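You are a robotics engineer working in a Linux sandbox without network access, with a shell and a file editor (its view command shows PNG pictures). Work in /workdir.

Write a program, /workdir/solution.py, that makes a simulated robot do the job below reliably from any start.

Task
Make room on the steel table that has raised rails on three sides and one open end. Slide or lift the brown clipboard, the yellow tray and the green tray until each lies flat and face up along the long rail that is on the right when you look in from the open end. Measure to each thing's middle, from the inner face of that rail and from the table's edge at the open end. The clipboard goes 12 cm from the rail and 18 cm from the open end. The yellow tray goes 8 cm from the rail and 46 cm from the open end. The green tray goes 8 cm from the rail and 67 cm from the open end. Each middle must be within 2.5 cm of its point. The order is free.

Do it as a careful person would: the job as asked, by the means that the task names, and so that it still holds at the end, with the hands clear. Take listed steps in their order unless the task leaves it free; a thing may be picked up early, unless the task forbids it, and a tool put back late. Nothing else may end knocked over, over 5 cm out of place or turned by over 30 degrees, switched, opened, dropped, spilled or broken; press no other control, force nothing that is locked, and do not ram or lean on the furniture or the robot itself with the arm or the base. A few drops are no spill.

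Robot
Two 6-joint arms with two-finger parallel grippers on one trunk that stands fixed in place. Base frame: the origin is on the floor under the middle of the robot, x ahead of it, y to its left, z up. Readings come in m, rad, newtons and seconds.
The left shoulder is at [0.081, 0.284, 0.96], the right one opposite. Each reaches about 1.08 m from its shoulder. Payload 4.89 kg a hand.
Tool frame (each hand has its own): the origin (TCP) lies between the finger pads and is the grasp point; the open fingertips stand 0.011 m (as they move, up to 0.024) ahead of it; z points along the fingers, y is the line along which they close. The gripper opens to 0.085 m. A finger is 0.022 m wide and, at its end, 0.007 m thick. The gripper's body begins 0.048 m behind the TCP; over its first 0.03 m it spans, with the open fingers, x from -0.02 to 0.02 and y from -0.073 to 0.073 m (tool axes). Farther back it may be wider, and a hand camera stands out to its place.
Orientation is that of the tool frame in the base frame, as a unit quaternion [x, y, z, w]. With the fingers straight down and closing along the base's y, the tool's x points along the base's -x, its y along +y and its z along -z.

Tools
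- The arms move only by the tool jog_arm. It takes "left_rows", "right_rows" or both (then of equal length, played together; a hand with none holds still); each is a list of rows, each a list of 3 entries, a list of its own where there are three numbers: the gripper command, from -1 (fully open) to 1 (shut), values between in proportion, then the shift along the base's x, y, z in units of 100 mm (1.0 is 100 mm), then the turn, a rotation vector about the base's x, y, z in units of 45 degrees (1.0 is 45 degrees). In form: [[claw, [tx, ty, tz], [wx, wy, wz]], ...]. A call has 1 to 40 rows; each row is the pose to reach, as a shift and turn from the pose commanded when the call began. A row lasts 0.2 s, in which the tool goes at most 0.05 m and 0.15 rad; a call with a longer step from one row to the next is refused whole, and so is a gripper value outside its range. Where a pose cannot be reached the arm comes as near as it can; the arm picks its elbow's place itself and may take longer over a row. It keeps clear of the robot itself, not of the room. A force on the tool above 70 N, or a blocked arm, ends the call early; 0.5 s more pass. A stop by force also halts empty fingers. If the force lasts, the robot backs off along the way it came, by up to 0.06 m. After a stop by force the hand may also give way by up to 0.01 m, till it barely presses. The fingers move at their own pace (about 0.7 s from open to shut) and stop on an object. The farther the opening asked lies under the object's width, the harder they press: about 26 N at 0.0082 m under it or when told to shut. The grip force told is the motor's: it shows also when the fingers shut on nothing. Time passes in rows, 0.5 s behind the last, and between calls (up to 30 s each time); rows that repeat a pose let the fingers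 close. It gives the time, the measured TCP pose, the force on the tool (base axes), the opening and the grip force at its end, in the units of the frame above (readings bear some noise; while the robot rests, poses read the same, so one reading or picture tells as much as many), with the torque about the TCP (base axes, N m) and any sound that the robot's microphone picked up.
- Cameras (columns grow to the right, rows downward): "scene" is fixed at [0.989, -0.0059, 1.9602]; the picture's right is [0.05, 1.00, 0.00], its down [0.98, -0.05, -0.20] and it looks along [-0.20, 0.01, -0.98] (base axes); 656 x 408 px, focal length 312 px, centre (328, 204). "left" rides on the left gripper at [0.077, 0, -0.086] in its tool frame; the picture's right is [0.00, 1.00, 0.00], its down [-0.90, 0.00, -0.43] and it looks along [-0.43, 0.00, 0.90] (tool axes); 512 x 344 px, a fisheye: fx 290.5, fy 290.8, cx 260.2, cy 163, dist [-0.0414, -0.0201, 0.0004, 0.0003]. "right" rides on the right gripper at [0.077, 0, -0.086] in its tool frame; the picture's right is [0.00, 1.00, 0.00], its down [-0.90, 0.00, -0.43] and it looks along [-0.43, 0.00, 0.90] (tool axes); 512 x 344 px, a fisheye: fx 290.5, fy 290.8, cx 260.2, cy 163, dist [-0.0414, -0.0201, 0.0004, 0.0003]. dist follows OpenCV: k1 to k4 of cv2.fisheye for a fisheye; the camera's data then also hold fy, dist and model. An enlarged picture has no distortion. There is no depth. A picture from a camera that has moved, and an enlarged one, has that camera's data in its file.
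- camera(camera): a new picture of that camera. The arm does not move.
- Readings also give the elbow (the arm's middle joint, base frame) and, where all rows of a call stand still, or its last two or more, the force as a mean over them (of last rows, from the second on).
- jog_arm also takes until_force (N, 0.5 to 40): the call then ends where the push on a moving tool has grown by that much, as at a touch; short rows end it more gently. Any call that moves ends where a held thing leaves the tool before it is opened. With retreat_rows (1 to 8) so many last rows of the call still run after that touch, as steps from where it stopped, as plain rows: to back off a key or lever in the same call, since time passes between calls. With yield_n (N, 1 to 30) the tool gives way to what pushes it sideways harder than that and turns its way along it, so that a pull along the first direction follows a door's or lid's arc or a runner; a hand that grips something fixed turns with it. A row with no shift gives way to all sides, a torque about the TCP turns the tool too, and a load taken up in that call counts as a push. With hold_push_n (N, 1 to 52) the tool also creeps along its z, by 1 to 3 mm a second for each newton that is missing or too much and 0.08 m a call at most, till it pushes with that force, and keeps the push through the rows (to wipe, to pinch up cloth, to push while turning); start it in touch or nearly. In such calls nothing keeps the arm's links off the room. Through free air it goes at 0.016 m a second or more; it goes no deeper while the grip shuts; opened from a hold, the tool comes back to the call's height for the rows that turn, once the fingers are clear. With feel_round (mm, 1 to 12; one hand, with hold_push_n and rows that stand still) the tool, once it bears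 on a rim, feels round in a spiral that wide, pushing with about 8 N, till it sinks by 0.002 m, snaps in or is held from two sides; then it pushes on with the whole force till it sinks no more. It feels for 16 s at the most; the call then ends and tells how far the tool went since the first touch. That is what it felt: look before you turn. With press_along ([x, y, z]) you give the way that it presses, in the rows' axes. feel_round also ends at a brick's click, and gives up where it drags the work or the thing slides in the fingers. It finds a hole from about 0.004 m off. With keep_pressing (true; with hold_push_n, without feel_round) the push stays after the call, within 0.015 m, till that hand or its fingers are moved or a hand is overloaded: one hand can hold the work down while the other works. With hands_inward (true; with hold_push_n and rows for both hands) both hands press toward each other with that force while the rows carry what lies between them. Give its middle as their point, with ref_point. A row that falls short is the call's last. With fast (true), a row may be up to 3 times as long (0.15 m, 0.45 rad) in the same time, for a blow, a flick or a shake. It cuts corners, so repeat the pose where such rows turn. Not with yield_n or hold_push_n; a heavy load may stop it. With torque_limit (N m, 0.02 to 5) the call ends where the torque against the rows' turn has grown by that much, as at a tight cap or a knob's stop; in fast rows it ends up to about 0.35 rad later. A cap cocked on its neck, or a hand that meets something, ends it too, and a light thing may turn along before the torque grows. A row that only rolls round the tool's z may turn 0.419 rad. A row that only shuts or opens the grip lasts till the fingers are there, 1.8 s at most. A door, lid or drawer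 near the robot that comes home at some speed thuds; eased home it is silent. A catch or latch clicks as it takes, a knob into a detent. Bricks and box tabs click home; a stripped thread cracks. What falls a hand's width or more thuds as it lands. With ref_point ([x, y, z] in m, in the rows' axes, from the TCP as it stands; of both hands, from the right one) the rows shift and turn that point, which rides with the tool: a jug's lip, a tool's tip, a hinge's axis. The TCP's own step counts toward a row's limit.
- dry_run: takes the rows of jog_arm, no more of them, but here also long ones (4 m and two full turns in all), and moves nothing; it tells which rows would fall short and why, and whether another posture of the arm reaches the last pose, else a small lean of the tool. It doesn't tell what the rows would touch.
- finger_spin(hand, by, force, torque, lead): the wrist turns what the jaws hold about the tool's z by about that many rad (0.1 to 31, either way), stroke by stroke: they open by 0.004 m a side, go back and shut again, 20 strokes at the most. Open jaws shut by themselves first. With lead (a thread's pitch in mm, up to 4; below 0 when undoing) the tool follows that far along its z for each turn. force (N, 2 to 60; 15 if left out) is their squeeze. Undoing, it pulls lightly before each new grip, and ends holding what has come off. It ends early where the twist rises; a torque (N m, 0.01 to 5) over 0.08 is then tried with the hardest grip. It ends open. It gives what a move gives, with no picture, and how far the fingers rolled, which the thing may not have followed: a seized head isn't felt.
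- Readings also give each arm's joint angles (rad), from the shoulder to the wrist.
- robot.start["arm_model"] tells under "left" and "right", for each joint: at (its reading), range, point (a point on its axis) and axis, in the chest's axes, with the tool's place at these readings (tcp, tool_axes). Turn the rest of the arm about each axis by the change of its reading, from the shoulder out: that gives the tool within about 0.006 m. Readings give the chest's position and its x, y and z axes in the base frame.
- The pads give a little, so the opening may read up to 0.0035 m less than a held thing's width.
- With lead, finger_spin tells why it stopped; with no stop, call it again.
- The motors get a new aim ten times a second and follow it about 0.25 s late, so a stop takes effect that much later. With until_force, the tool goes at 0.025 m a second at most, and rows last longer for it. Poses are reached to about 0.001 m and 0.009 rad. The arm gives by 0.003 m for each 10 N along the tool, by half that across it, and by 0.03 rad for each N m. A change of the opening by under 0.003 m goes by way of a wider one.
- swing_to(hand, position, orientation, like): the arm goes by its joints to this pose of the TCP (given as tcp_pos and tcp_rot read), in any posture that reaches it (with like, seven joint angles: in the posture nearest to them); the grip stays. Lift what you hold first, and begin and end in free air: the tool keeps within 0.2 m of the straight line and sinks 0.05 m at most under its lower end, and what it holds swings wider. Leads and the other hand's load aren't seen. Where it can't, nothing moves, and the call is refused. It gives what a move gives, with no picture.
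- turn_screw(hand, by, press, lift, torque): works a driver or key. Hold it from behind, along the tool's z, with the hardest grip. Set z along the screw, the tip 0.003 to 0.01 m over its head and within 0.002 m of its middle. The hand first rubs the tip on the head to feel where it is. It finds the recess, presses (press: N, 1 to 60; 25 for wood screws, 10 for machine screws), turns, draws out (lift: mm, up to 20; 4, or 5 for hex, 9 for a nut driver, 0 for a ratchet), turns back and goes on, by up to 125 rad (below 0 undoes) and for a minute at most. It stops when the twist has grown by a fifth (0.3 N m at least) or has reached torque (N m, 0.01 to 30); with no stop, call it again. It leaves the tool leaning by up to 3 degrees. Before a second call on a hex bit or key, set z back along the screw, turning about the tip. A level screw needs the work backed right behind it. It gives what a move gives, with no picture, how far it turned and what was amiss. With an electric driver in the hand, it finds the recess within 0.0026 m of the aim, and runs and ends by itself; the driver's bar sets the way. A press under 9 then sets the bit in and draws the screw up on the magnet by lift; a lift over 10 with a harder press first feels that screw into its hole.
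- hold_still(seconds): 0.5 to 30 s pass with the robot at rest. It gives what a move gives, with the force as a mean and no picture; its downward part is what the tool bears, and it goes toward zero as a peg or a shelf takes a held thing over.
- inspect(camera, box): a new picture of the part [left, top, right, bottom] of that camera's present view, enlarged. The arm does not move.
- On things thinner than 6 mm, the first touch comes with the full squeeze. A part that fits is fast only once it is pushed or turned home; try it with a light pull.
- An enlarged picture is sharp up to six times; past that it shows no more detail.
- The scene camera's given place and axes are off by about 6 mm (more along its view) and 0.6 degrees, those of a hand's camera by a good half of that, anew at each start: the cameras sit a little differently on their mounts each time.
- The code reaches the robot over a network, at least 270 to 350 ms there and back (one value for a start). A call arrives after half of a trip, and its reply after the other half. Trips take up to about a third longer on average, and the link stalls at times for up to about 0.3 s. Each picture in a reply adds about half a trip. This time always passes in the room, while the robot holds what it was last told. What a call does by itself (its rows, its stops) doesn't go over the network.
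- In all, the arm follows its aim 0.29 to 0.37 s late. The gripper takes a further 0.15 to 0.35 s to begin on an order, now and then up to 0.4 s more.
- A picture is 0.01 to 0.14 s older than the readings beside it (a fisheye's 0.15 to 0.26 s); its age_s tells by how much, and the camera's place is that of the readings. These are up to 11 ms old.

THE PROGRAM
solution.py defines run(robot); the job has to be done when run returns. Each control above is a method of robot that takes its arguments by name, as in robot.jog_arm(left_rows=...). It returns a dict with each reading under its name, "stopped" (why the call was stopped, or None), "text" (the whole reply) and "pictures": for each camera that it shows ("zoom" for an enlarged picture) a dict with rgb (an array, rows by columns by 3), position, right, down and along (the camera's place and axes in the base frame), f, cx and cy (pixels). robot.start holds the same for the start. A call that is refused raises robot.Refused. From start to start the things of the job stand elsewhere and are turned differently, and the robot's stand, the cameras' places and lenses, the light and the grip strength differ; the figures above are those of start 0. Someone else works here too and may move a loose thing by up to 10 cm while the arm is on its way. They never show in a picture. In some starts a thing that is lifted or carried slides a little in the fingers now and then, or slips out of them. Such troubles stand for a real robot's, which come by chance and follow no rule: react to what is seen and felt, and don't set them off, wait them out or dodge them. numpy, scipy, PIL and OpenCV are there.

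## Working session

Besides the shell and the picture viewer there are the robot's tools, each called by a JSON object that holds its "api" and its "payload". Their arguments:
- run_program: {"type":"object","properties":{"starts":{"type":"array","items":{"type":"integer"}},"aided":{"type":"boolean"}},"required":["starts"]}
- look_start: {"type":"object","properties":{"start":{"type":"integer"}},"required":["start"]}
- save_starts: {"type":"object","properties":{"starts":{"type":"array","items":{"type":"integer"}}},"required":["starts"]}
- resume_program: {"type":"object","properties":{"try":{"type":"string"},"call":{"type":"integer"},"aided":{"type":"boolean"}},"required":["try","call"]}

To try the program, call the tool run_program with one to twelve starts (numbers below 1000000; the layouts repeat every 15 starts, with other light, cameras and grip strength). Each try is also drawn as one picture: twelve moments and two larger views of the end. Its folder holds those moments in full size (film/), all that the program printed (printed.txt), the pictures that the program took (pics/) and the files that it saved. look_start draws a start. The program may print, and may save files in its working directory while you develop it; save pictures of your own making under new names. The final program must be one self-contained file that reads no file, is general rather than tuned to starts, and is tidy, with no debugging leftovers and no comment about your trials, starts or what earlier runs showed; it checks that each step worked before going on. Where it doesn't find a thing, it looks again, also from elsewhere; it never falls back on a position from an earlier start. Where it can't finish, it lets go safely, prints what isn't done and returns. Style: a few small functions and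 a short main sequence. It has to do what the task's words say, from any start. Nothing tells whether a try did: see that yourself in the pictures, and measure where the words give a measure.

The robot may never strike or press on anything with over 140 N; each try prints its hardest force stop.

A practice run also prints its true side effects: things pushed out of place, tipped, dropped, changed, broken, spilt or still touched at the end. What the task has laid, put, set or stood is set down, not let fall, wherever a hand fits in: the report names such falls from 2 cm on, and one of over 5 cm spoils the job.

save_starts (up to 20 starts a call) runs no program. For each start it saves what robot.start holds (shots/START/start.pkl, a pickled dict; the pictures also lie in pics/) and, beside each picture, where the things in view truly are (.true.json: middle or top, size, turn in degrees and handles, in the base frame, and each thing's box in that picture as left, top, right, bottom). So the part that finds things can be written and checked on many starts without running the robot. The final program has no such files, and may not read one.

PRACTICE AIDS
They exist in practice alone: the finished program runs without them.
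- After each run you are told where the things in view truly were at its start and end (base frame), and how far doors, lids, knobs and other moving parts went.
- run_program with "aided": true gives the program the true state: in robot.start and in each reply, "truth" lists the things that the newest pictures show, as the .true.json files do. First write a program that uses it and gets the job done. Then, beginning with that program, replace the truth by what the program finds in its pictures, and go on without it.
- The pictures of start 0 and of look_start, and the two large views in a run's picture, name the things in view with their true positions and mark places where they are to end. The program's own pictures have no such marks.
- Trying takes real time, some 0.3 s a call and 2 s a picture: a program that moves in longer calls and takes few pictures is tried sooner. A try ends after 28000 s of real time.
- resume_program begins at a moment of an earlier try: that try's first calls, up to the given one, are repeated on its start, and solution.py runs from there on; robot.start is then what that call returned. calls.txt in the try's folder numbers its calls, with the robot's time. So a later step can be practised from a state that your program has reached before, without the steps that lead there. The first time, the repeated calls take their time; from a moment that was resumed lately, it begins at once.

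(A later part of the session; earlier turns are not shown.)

{"api": "run_program", "payload": {"starts": [120011,120012,120013,120014,135013,150013,135011,135012,135014,135000,135001,135005]}}

```text
start 120011: the program ran to its end; ended at 200 s after 56 calls; force stops 0; side effects: none; picture: runs/025_start120011/film.png
truly, at the start (base frame, m): clipboard middle [0.589, 0.244, 0.789], turned -90.0 degrees; collecting table top [0.78, 0.105, 0.78], turned -90.0 degrees; syringe tray middle [0.744, 0.013, 0.79], turned -90.0 degrees; syringe tray middle [0.981, 0.077, 0.79], turned -90.0 degrees
truly, at the end (base frame, m): clipboard middle [0.435, -0.055, 0.789], turned -90.0 degrees; collecting table top [0.78, 0.105, 0.78], turned -90.0 degrees; syringe tray middle [0.713, -0.096, 0.79], turned -90.0 degrees; syringe tray middle [0.92, -0.097, 0.79], turned -90.0 degrees
All three lie in place.

start 120012: the program ran to its end; ended at 199 s after 56 calls; force stops 0; side effects: none; picture: runs/025_start120012/film.png
truly, at the start (base frame, m): clipboard middle [0.385, 0.056, 0.789], turned -90.0 degrees; collecting table top [0.78, 0.105, 0.78], turned -90.0 degrees; syringe tray middle [0.734, -0.018, 0.79], turned -90.0 degrees; syringe tray middle [0.874, 0.15, 0.79], turned -90.0 degrees
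truly, at the end (base frame, m): clipboard middle [0.43, -0.058, 0.789], turned -90.0 degrees; collecting table top [0.78, 0.105, 0.78], turned -90.0 degrees; syringe tray middle [0.707, -0.097, 0.79], turned -90.0 degrees; syringe tray middle [0.919, -0.098, 0.79], turned -90.0 degrees
All three lie in place.

start 120013: the program ran to its end; ended at 197 s after 56 calls; force stops 0; side effects: none; picture: runs/025_start120013/film.png
truly, at the start (base frame, m): clipboard middle [0.567, -0.058, 0.789], turned -90.0 degrees; collecting table top [0.83, 0.105, 0.78], turned -90.0 degrees; syringe tray middle [0.833, -0.006, 0.79], turned -90.0 degrees; syringe tray middle [1.022, 0.113, 0.79], turned -90.0 degrees
truly, at the end (base frame, m): clipboard middle [0.485, -0.055, 0.789], turned -90.0 degrees; collecting table top [0.83, 0.105, 0.78], turned -90.0 degrees; syringe tray middle [0.764, -0.095, 0.79], turned -90.0 degrees; syringe tray middle [0.973, -0.095, 0.79], turned -90.0 degrees
All three lie in place.

start 120014: the program ran to its end; ended at 307 s after 86 calls; force stops 0; side effects: none; picture: runs/025_start120014/film.png
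truly, at the start (base frame, m): clipboard middle [0.365, 0.062, 0.789], turned -90.0 degrees; collecting table top [0.73, 0.105, 0.78], turned -90.0 degrees; syringe tray middle [0.704, 0.013, 0.79], turned -90.0 degrees; syringe tray middle [0.813, 0.27, 0.79], turned -90.0 degrees
truly, at the end (base frame, m): clipboard middle [0.383, -0.055, 0.789], turned -90.0 degrees; collecting table top [0.73, 0.105, 0.78], turned -90.0 degrees; syringe tray middle [0.661, -0.098, 0.79], turned -90.0 degrees; syringe tray middle [0.869, -0.098, 0.79], turned -90.0 degrees
Looking again: the clipboard has been moved.
All three lie in place.

start 135013: the program ran to its end; ended at 196 s after 56 calls; force stops 0; side effects: none; picture: runs/025_start135013/film.png
truly, at the start (base frame, m): clipboard middle [0.567, -0.058, 0.789], turned -90.0 degrees; collecting table top [0.83, 0.105, 0.78], turned -90.0 degrees; syringe tray middle [0.833, -0.006, 0.79], turned -90.0 degrees; syringe tray middle [1.022, 0.113, 0.79], turned -90.0 degrees
truly, at the end (base frame, m): clipboard middle [0.48, -0.057, 0.789], turned -87.0 degrees; collecting table top [0.83, 0.105, 0.78], turned -90.0 degrees; syringe tray middle [0.761, -0.1, 0.79], turned -90.0 degrees; syringe tray middle [0.969, -0.099, 0.79], turned -90.0 degrees
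All three lie in place.

start 150013: the program ran to its end; ended at 244 s after 67 calls; force stops 0; side effects: none; picture: runs/025_start150013/film.png
truly, at the start (base frame, m): clipboard middle [0.567, -0.058, 0.789], turned -90.0 degrees; collecting table top [0.83, 0.105, 0.78], turned -90.0 degrees; syringe tray middle [0.833, -0.006, 0.79], turned -90.0 degrees; syringe tray middle [1.022, 0.113, 0.79], turned -90.0 degrees
truly, at the end (base frame, m): clipboard middle [0.482, -0.058, 0.789], turned -89.0 degrees; collecting table top [0.83, 0.105, 0.78], turned -90.0 degrees; syringe tray middle [0.763, -0.097, 0.79], turned -90.0 degrees; syringe tray middle [0.971, -0.098, 0.79], turned -90.0 degrees
Looking again: the fingers missed the yellow tray.
All three lie in place.

start 135011: the program ran to its end; ended at 196 s after 56 calls; force stops 0; side effects: none; picture: runs/025_start135011/film.png
truly, at the start (base frame, m): clipboard middle [0.589, 0.244, 0.789], turned -90.0 degrees; collecting table top [0.78, 0.105, 0.78], turned -90.0 degrees; syringe tray middle [0.744, 0.013, 0.79], turned -90.0 degrees; syringe tray middle [0.981, 0.077, 0.79], turned -90.0 degrees
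truly, at the end (base frame, m): clipboard middle [0.436, -0.057, 0.789], turned -90.0 degrees; collecting table top [0.78, 0.105, 0.78], turned -90.0 degrees; syringe tray middle [0.716, -0.1, 0.79], turned -90.0 degrees; syringe tray middle [0.926, -0.097, 0.79], turned -90.0 degrees
All three lie in place.

start 135012: the program ran to its end; ended at 239 s after 69 calls; force stops 0; side effects: none; picture: runs/025_start135012/film.png
truly, at the start (base frame, m): clipboard middle [0.385, 0.056, 0.789], turned -90.0 degrees; collecting table top [0.78, 0.105, 0.78], turned -90.0 degrees; syringe tray middle [0.734, -0.018, 0.79], turned -90.0 degrees; syringe tray middle [0.874, 0.15, 0.79], turned -90.0 degrees
truly, at the end (base frame, m): clipboard middle [0.433, -0.06, 0.789], turned -90.0 degrees; collecting table top [0.78, 0.105, 0.78], turned -90.0 degrees; syringe tray middle [0.714, -0.099, 0.79], turned -90.0 degrees; syringe tray middle [0.919, -0.101, 0.79], turned -90.0 degrees
Looking again: the clipboard has been moved.
All three lie in place.

start 135014: the program ran to its end; ended at 260 s after 73 calls; force stops 0; side effects: none; picture: runs/025_start135014/film.png
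truly, at the start (base frame, m): clipboard middle [0.365, 0.062, 0.789], turned -90.0 degrees; collecting table top [0.73, 0.105, 0.78], turned -90.0 degrees; syringe tray middle [0.704, 0.013, 0.79], turned -90.0 degrees; syringe tray middle [0.813, 0.27, 0.79], turned -90.0 degrees
truly, at the end (base frame, m): clipboard middle [0.383, -0.056, 0.789], turned -90.0 degrees; collecting table top [0.73, 0.105, 0.78], turned -90.0 degrees; syringe tray middle [0.661, -0.099, 0.79], turned -90.0 degrees; syringe tray middle [0.87, -0.098, 0.79], turned -90.0 degrees
All three lie in place.

start 135000: the program ran to its end; ended at 202 s after 56 calls; force stops 0; side effects: none; picture: runs/025_start135000/film.png
truly, at the start (base frame, m): clipboard middle [0.51, 0.246, 0.789], turned -90.0 degrees; collecting table top [0.83, 0.155, 0.78], turned -90.0 degrees; syringe tray middle [0.771, 0.078, 0.79], turned -90.0 degrees; syringe tray middle [1.066, 0.207, 0.79], turned -90.0 degrees
truly, at the end (base frame, m): clipboard middle [0.483, -0.004, 0.789], turned -90.0 degrees; collecting table top [0.83, 0.155, 0.78], turned -90.0 degrees; syringe tray middle [0.764, -0.045, 0.79], turned -90.0 degrees; syringe tray middle [0.971, -0.044, 0.79], turned -90.0 degrees
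All three lie in place.

start 135001: the program ran to its end; ended at 243 s after 68 calls; force stops 0; side effects: none; picture: runs/025_start135001/film.png
truly, at the start (base frame, m): clipboard middle [0.597, 0.279, 0.789], turned -90.0 degrees; collecting table top [0.83, 0.155, 0.78], turned -90.0 degrees; syringe tray middle [0.796, 0.023, 0.79], turned -90.0 degrees; syringe tray middle [1.025, 0.189, 0.79], turned -90.0 degrees
truly, at the end (base frame, m): clipboard middle [0.482, -0.001, 0.789], turned -90.0 degrees; collecting table top [0.83, 0.155, 0.78], turned -90.0 degrees; syringe tray middle [0.763, -0.047, 0.79], turned -90.0 degrees; syringe tray middle [0.975, -0.046, 0.79], turned -90.0 degrees
Looking again: the clipboard has been moved.
All three lie in place.

start 135005: the program ran to its end; ended at 241 s after 69 calls; force stops 0; side effects: none; picture: runs/025_start135005/film.png
truly, at the start (base frame, m): clipboard middle [0.47, 0.324, 0.789], turned -90.0 degrees; collecting table top [0.83, 0.155, 0.78], turned -90.0 degrees; syringe tray middle [0.754, 0.091, 0.79], turned -90.0 degrees; syringe tray middle [0.901, 0.283, 0.79], turned -90.0 degrees
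truly, at the end (base frame, m): clipboard middle [0.479, -0.004, 0.789], turned -89.0 degrees; collecting table top [0.83, 0.155, 0.78], turned -90.0 degrees; syringe tray middle [0.754, -0.044, 0.79], turned -90.0 degrees; syringe tray middle [0.964, -0.044, 0.79], turned -91.0 degrees
Looking again: the clipboard has been moved.
All three lie in place.
```

{"api": "run_program", "payload": {"starts": [271828,314159,577215,161803,141421,693147,866025,223606,434294,918273,707106,999331]}}

```text
start 271828: the program ran to its end; ended at 243 s after 69 calls; force stops 0; side effects: none; picture: runs/026_start271828/film.png
truly, at the start (base frame, m): clipboard middle [0.567, -0.058, 0.789], turned -90.0 degrees; collecting table top [0.83, 0.105, 0.78], turned -90.0 degrees; syringe tray middle [0.833, -0.006, 0.79], turned -90.0 degrees; syringe tray middle [1.022, 0.113, 0.79], turned -90.0 degrees
truly, at the end (base frame, m): clipboard middle [0.478, -0.059, 0.789], turned -90.0 degrees; collecting table top [0.83, 0.105, 0.78], turned -90.0 degrees; syringe tray middle [0.755, -0.1, 0.79], turned -90.0 degrees; syringe tray middle [0.964, -0.1, 0.79], turned -90.0 degrees
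Looking again: the clipboard has been moved.
All three lie in place.

start 314159: the program ran to its end; ended at 306 s after 88 calls; force stops 0; side effects: none; picture: runs/026_start314159/film.png
truly, at the start (base frame, m): clipboard middle [0.365, 0.062, 0.789], turned -90.0 degrees; collecting table top [0.73, 0.105, 0.78], turned -90.0 degrees; syringe tray middle [0.704, 0.013, 0.79], turned -90.0 degrees; syringe tray middle [0.813, 0.27, 0.79], turned -90.0 degrees
truly, at the end (base frame, m): clipboard middle [0.382, -0.055, 0.789], turned -90.0 degrees; collecting table top [0.73, 0.105, 0.78], turned -90.0 degrees; syringe tray middle [0.665, -0.097, 0.79], turned -90.0 degrees; syringe tray middle [0.876, -0.098, 0.79], turned -90.0 degrees
Looking again: the yellow tray's wall is not in the fingers.
All three lie in place.

start 577215: the program ran to its end; ended at 200 s after 56 calls; force stops 0; side effects: none; picture: runs/026_start577215/film.png
truly, at the start (base frame, m): clipboard middle [0.51, 0.246, 0.789], turned -90.0 degrees; collecting table top [0.83, 0.155, 0.78], turned -90.0 degrees; syringe tray middle [0.771, 0.078, 0.79], turned -90.0 degrees; syringe tray middle [1.066, 0.207, 0.79], turned -90.0 degrees
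truly, at the end (base frame, m): clipboard middle [0.481, -0.006, 0.789], turned -90.0 degrees; collecting table top [0.83, 0.155, 0.78], turned -90.0 degrees; syringe tray middle [0.763, -0.049, 0.79], turned -90.0 degrees; syringe tray middle [0.972, -0.049, 0.79], turned -90.0 degrees
All three lie in place.

start 161803: the program ran to its end; ended at 198 s after 56 calls; force stops 0; side effects: none; picture: runs/026_start161803/film.png
truly, at the start (base frame, m): clipboard middle [0.567, -0.058, 0.789], turned -90.0 degrees; collecting table top [0.83, 0.105, 0.78], turned -90.0 degrees; syringe tray middle [0.833, -0.006, 0.79], turned -90.0 degrees; syringe tray middle [1.022, 0.113, 0.79], turned -90.0 degrees
truly, at the end (base frame, m): clipboard middle [0.484, -0.059, 0.789], turned -90.0 degrees; collecting table top [0.83, 0.105, 0.78], turned -90.0 degrees; syringe tray middle [0.762, -0.101, 0.79], turned -90.0 degrees; syringe tray middle [0.975, -0.099, 0.79], turned -90.0 degrees
All three lie in place.

start 141421: the program ran to its end; ended at 200 s after 56 calls; force stops 0; side effects: none; picture: runs/026_start141421/film.png
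truly, at the start (base frame, m): clipboard middle [0.597, 0.279, 0.789], turned -90.0 degrees; collecting table top [0.83, 0.155, 0.78], turned -90.0 degrees; syringe tray middle [0.796, 0.023, 0.79], turned -90.0 degrees; syringe tray middle [1.025, 0.189, 0.79], turned -90.0 degrees
truly, at the end (base frame, m): clipboard middle [0.482, -0.012, 0.789], turned -90.0 degrees; collecting table top [0.83, 0.155, 0.78], turned -90.0 degrees; syringe tray middle [0.759, -0.05, 0.79], turned -90.0 degrees; syringe tray middle [0.965, -0.054, 0.79], turned -90.0 degrees
All three lie in place.

start 693147: the program ran to its end; ended at 251 s after 70 calls; force stops 0; side effects: none; picture: runs/026_start693147/film.png
truly, at the start (base frame, m): clipboard middle [0.385, 0.056, 0.789], turned -90.0 degrees; collecting table top [0.78, 0.105, 0.78], turned -90.0 degrees; syringe tray middle [0.734, -0.018, 0.79], turned -90.0 degrees; syringe tray middle [0.874, 0.15, 0.79], turned -90.0 degrees
truly, at the end (base frame, m): clipboard middle [0.432, -0.055, 0.789], turned -89.0 degrees; collecting table top [0.78, 0.105, 0.78], turned -90.0 degrees; syringe tray middle [0.712, -0.098, 0.79], turned -90.0 degrees; syringe tray middle [0.921, -0.097, 0.79], turned -90.0 degrees
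All three lie in place.

start 866025: the program ran to its end; ended at 238 s after 69 calls; force stops 0; side effects: none; picture: runs/026_start866025/film.png
truly, at the start (base frame, m): clipboard middle [0.51, 0.246, 0.789], turned -90.0 degrees; collecting table top [0.83, 0.155, 0.78], turned -90.0 degrees; syringe tray middle [0.771, 0.078, 0.79], turned -90.0 degrees; syringe tray middle [1.066, 0.207, 0.79], turned -90.0 degrees
truly, at the end (base frame, m): clipboard middle [0.487, -0.004, 0.789], turned -89.0 degrees; collecting table top [0.83, 0.155, 0.78], turned -90.0 degrees; syringe tray middle [0.768, -0.049, 0.79], turned -90.0 degrees; syringe tray middle [0.98, -0.046, 0.79], turned -90.0 degrees
Looking again: the clipboard has been moved.
All three lie in place.

start 223606: the program ran to its end; ended at 234 s after 69 calls; force stops 0; side effects: none; picture: runs/026_start223606/film.png
truly, at the start (base frame, m): clipboard middle [0.597, 0.279, 0.789], turned -90.0 degrees; collecting table top [0.83, 0.155, 0.78], turned -90.0 degrees; syringe tray middle [0.796, 0.023, 0.79], turned -90.0 degrees; syringe tray middle [1.025, 0.189, 0.79], turned -90.0 degrees
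truly, at the end (base frame, m): clipboard middle [0.478, -0.013, 0.789], turned -90.0 degrees; collecting table top [0.83, 0.155, 0.78], turned -90.0 degrees; syringe tray middle [0.763, -0.049, 0.79], turned -90.0 degrees; syringe tray middle [0.972, -0.05, 0.79], turned -90.0 degrees
Looking again: the clipboard has been moved.
All three lie in place.

start 434294: the program ran to its end; ended at 259 s after 73 calls; force stops 0; side effects: none; picture: runs/026_start434294/film.png
truly, at the start (base frame, m): clipboard middle [0.365, 0.062, 0.789], turned -90.0 degrees; collecting table top [0.73, 0.105, 0.78], turned -90.0 degrees; syringe tray middle [0.704, 0.013, 0.79], turned -90.0 degrees; syringe tray middle [0.813, 0.27, 0.79], turned -90.0 degrees
truly, at the end (base frame, m): clipboard middle [0.385, -0.057, 0.789], turned -90.0 degrees; collecting table top [0.73, 0.105, 0.78], turned -90.0 degrees; syringe tray middle [0.661, -0.097, 0.79], turned -90.0 degrees; syringe tray middle [0.871, -0.099, 0.79], turned -90.0 degrees
All three lie in place.

start 918273: the program ran to its end; ended at 208 s after 56 calls; force stops 0; side effects: none; picture: runs/026_start918273/film.png
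truly, at the start (base frame, m): clipboard middle [0.452, 0.144, 0.789], turned -90.0 degrees; collecting table top [0.78, 0.055, 0.78], turned -90.0 degrees; syringe tray middle [0.782, -0.021, 0.79], turned -90.0 degrees; syringe tray middle [1.042, 0.042, 0.79], turned -90.0 degrees
truly, at the end (base frame, m): clipboard middle [0.429, -0.106, 0.789], turned -90.0 degrees; collecting table top [0.78, 0.055, 0.78], turned -90.0 degrees; syringe tray middle [0.71, -0.146, 0.79], turned -89.0 degrees; syringe tray middle [0.921, -0.146, 0.79], turned -90.0 degrees
All three lie in place.

start 707106: the program ran to its end; ended at 208 s after 56 calls; force stops 0; side effects: none; picture: runs/026_start707106/film.png
truly, at the start (base frame, m): clipboard middle [0.43, 0.225, 0.789], turned -90.0 degrees; collecting table top [0.78, 0.055, 0.78], turned -90.0 degrees; syringe tray middle [0.742, -0.002, 0.79], turned -90.0 degrees; syringe tray middle [1.005, 0.172, 0.79], turned -90.0 degrees
truly, at the end (base frame, m): clipboard middle [0.432, -0.107, 0.789], turned -90.0 degrees; collecting table top [0.78, 0.055, 0.78], turned -90.0 degrees; syringe tray middle [0.711, -0.146, 0.79], turned -90.0 degrees; syringe tray middle [0.916, -0.146, 0.79], turned -90.0 degrees
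All three lie in place.

start 999331: the program ran to its end; ended at 195 s after 55 calls; force stops 0; side effects: none; picture: runs/026_start999331/film.png
truly, at the start (base frame, m): clipboard middle [0.597, 0.279, 0.789], turned -90.0 degrees; collecting table top [0.83, 0.155, 0.78], turned -90.0 degrees; syringe tray middle [0.796, 0.023, 0.79], turned -90.0 degrees; syringe tray middle [1.025, 0.189, 0.79], turned -90.0 degrees
truly, at the end (base frame, m): clipboard middle [0.483, -0.009, 0.789], turned -89.0 degrees; collecting table top [0.83, 0.155, 0.78], turned -90.0 degrees; syringe tray middle [0.762, -0.05, 0.79], turned -90.0 degrees; syringe tray middle [0.967, -0.052, 0.79], turned -90.0 degrees
All three lie in place.
```

View /workdir/runs/025_start150013/film.png

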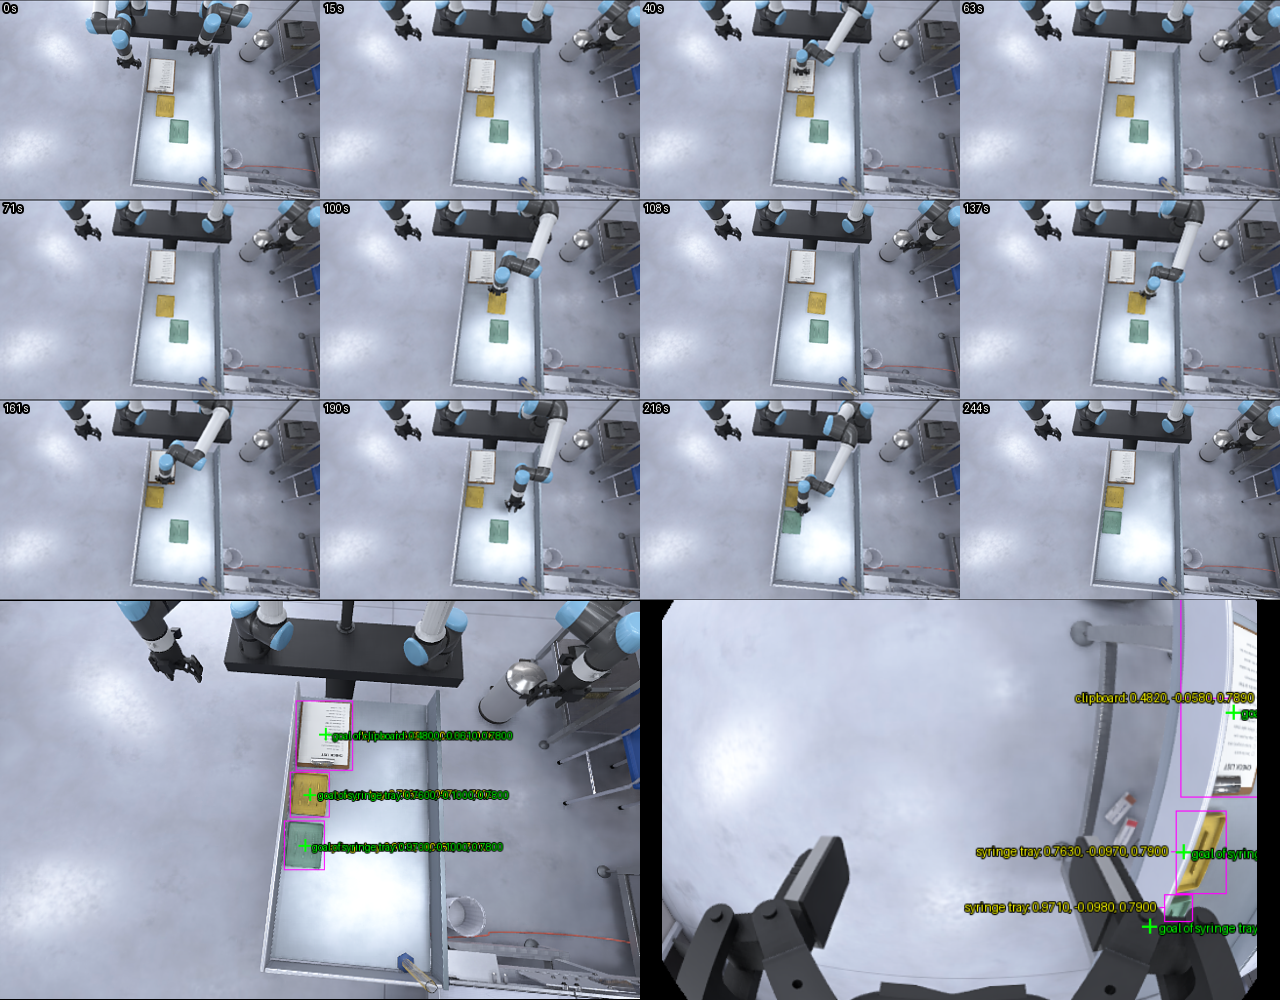

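```bash
cd /workdir; md5sum solution.py dev/final_v3.py; md5sum runs/02[456]_*/solution.py | cut -c1-32 | sort | uniq -c; grep -nE "DEBUG|open\(|truth|log\(\"" solution.py; cat runs/02[456]_*/printed.txt | sort | uniq -c
python3 - <<'E'
import numpy as np
# start, table top x y, then the true end x y of clipboard, yellow, green (mm), as reported by the runs
D='''105013 830 105 479 -54 757 -96 965 -97
120000 830 155 480 -7 760 -49 974 -49
120001 830 155 481 -5 760 -46 969 -45
120002 780 105 429 -57 708 -99 917 -100
120003 780 55 430 -104 711 -145 923 -144
120004 730 55 382 -106 663 -145 869 -142
120005 830 155 479 -5 762 -50 970 -49
120006 780 55 432 -105 711 -149 918 -148
120007 730 155 383 -4 660 -48 867 -47
120008 780 105 431 -58 708 -97 918 -99
120009 730 105 391 -58 670 -98 881 -98
120010 730 105 384 -54 662 -96 872 -94
120011 780 105 435 -55 713 -96 920 -97
120012 780 105 430 -58 707 -97 919 -98
120013 830 105 485 -55 764 -95 973 -95
120014 730 105 383 -55 661 -98 869 -98
135013 830 105 480 -57 761 -100 969 -99
150013 830 105 482 -58 763 -97 971 -98
135011 780 105 436 -57 716 -100 926 -97
135012 780 105 433 -60 714 -99 919 -101
135014 730 105 383 -56 661 -99 870 -98
135000 830 155 483 -4 764 -45 971 -44
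135001 830 155 482 -1 763 -47 975 -46
135005 830 155 479 -4 754 -44 964 -44
271828 830 105 478 -59 755 -100 964 -100
314159 730 105 382 -55 665 -97 876 -98
577215 830 155 481 -6 763 -49 972 -49
161803 830 105 484 -59 762 -101 975 -99
141421 830 155 482 -12 759 -50 965 -54
693147 780 105 432 -55 712 -98 921 -97
866025 830 155 487 -4 768 -49 980 -46
223606 830 155 478 -13 763 -49 972 -50
434294 730 105 385 -57 661 -97 871 -99
918273 780 55 429 -106 710 -146 921 -146
707106 780 55 432 -107 711 -146 916 -146
999331 830 155 483 -9 762 -50 967 -52'''
A=np.array([l.split() for l in D.splitlines()],int)
E=np.linalg.norm(A[:,3:].reshape(-1,3,2)-A[:,None,1:3]-[(-350,-166),(-70,-206),(140,-206)],axis=-1)
print(len(A),'tries; within 25 mm:',(E.max(1)<25).sum(),'worst',E.max().round(1),'at',A[E.max(1).argmax(),0],'mean',E.mean().round(1),'layouts',len(set(A[:,0]%15)))
E
```

```text
cdf0ae89bb1b4a69958ee0f28354a0fa  solution.py
cdf0ae89bb1b4a69958ee0f28354a0fa  dev/final_v3.py
     36 cdf0ae89bb1b4a69958ee0f28354a0fa
     36 All three lie in place.
     12 Looking again: the clipboard has been moved.
      1 Looking again: the fingers missed the yellow tray.
      1 Looking again: the yellow tray has been moved.
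      4 Looking again: the yellow tray's wall is not in the fingers.
36 tries; within 25 mm: 36 worst 11.4 at 120009 mean 5.2 layouts 15
```

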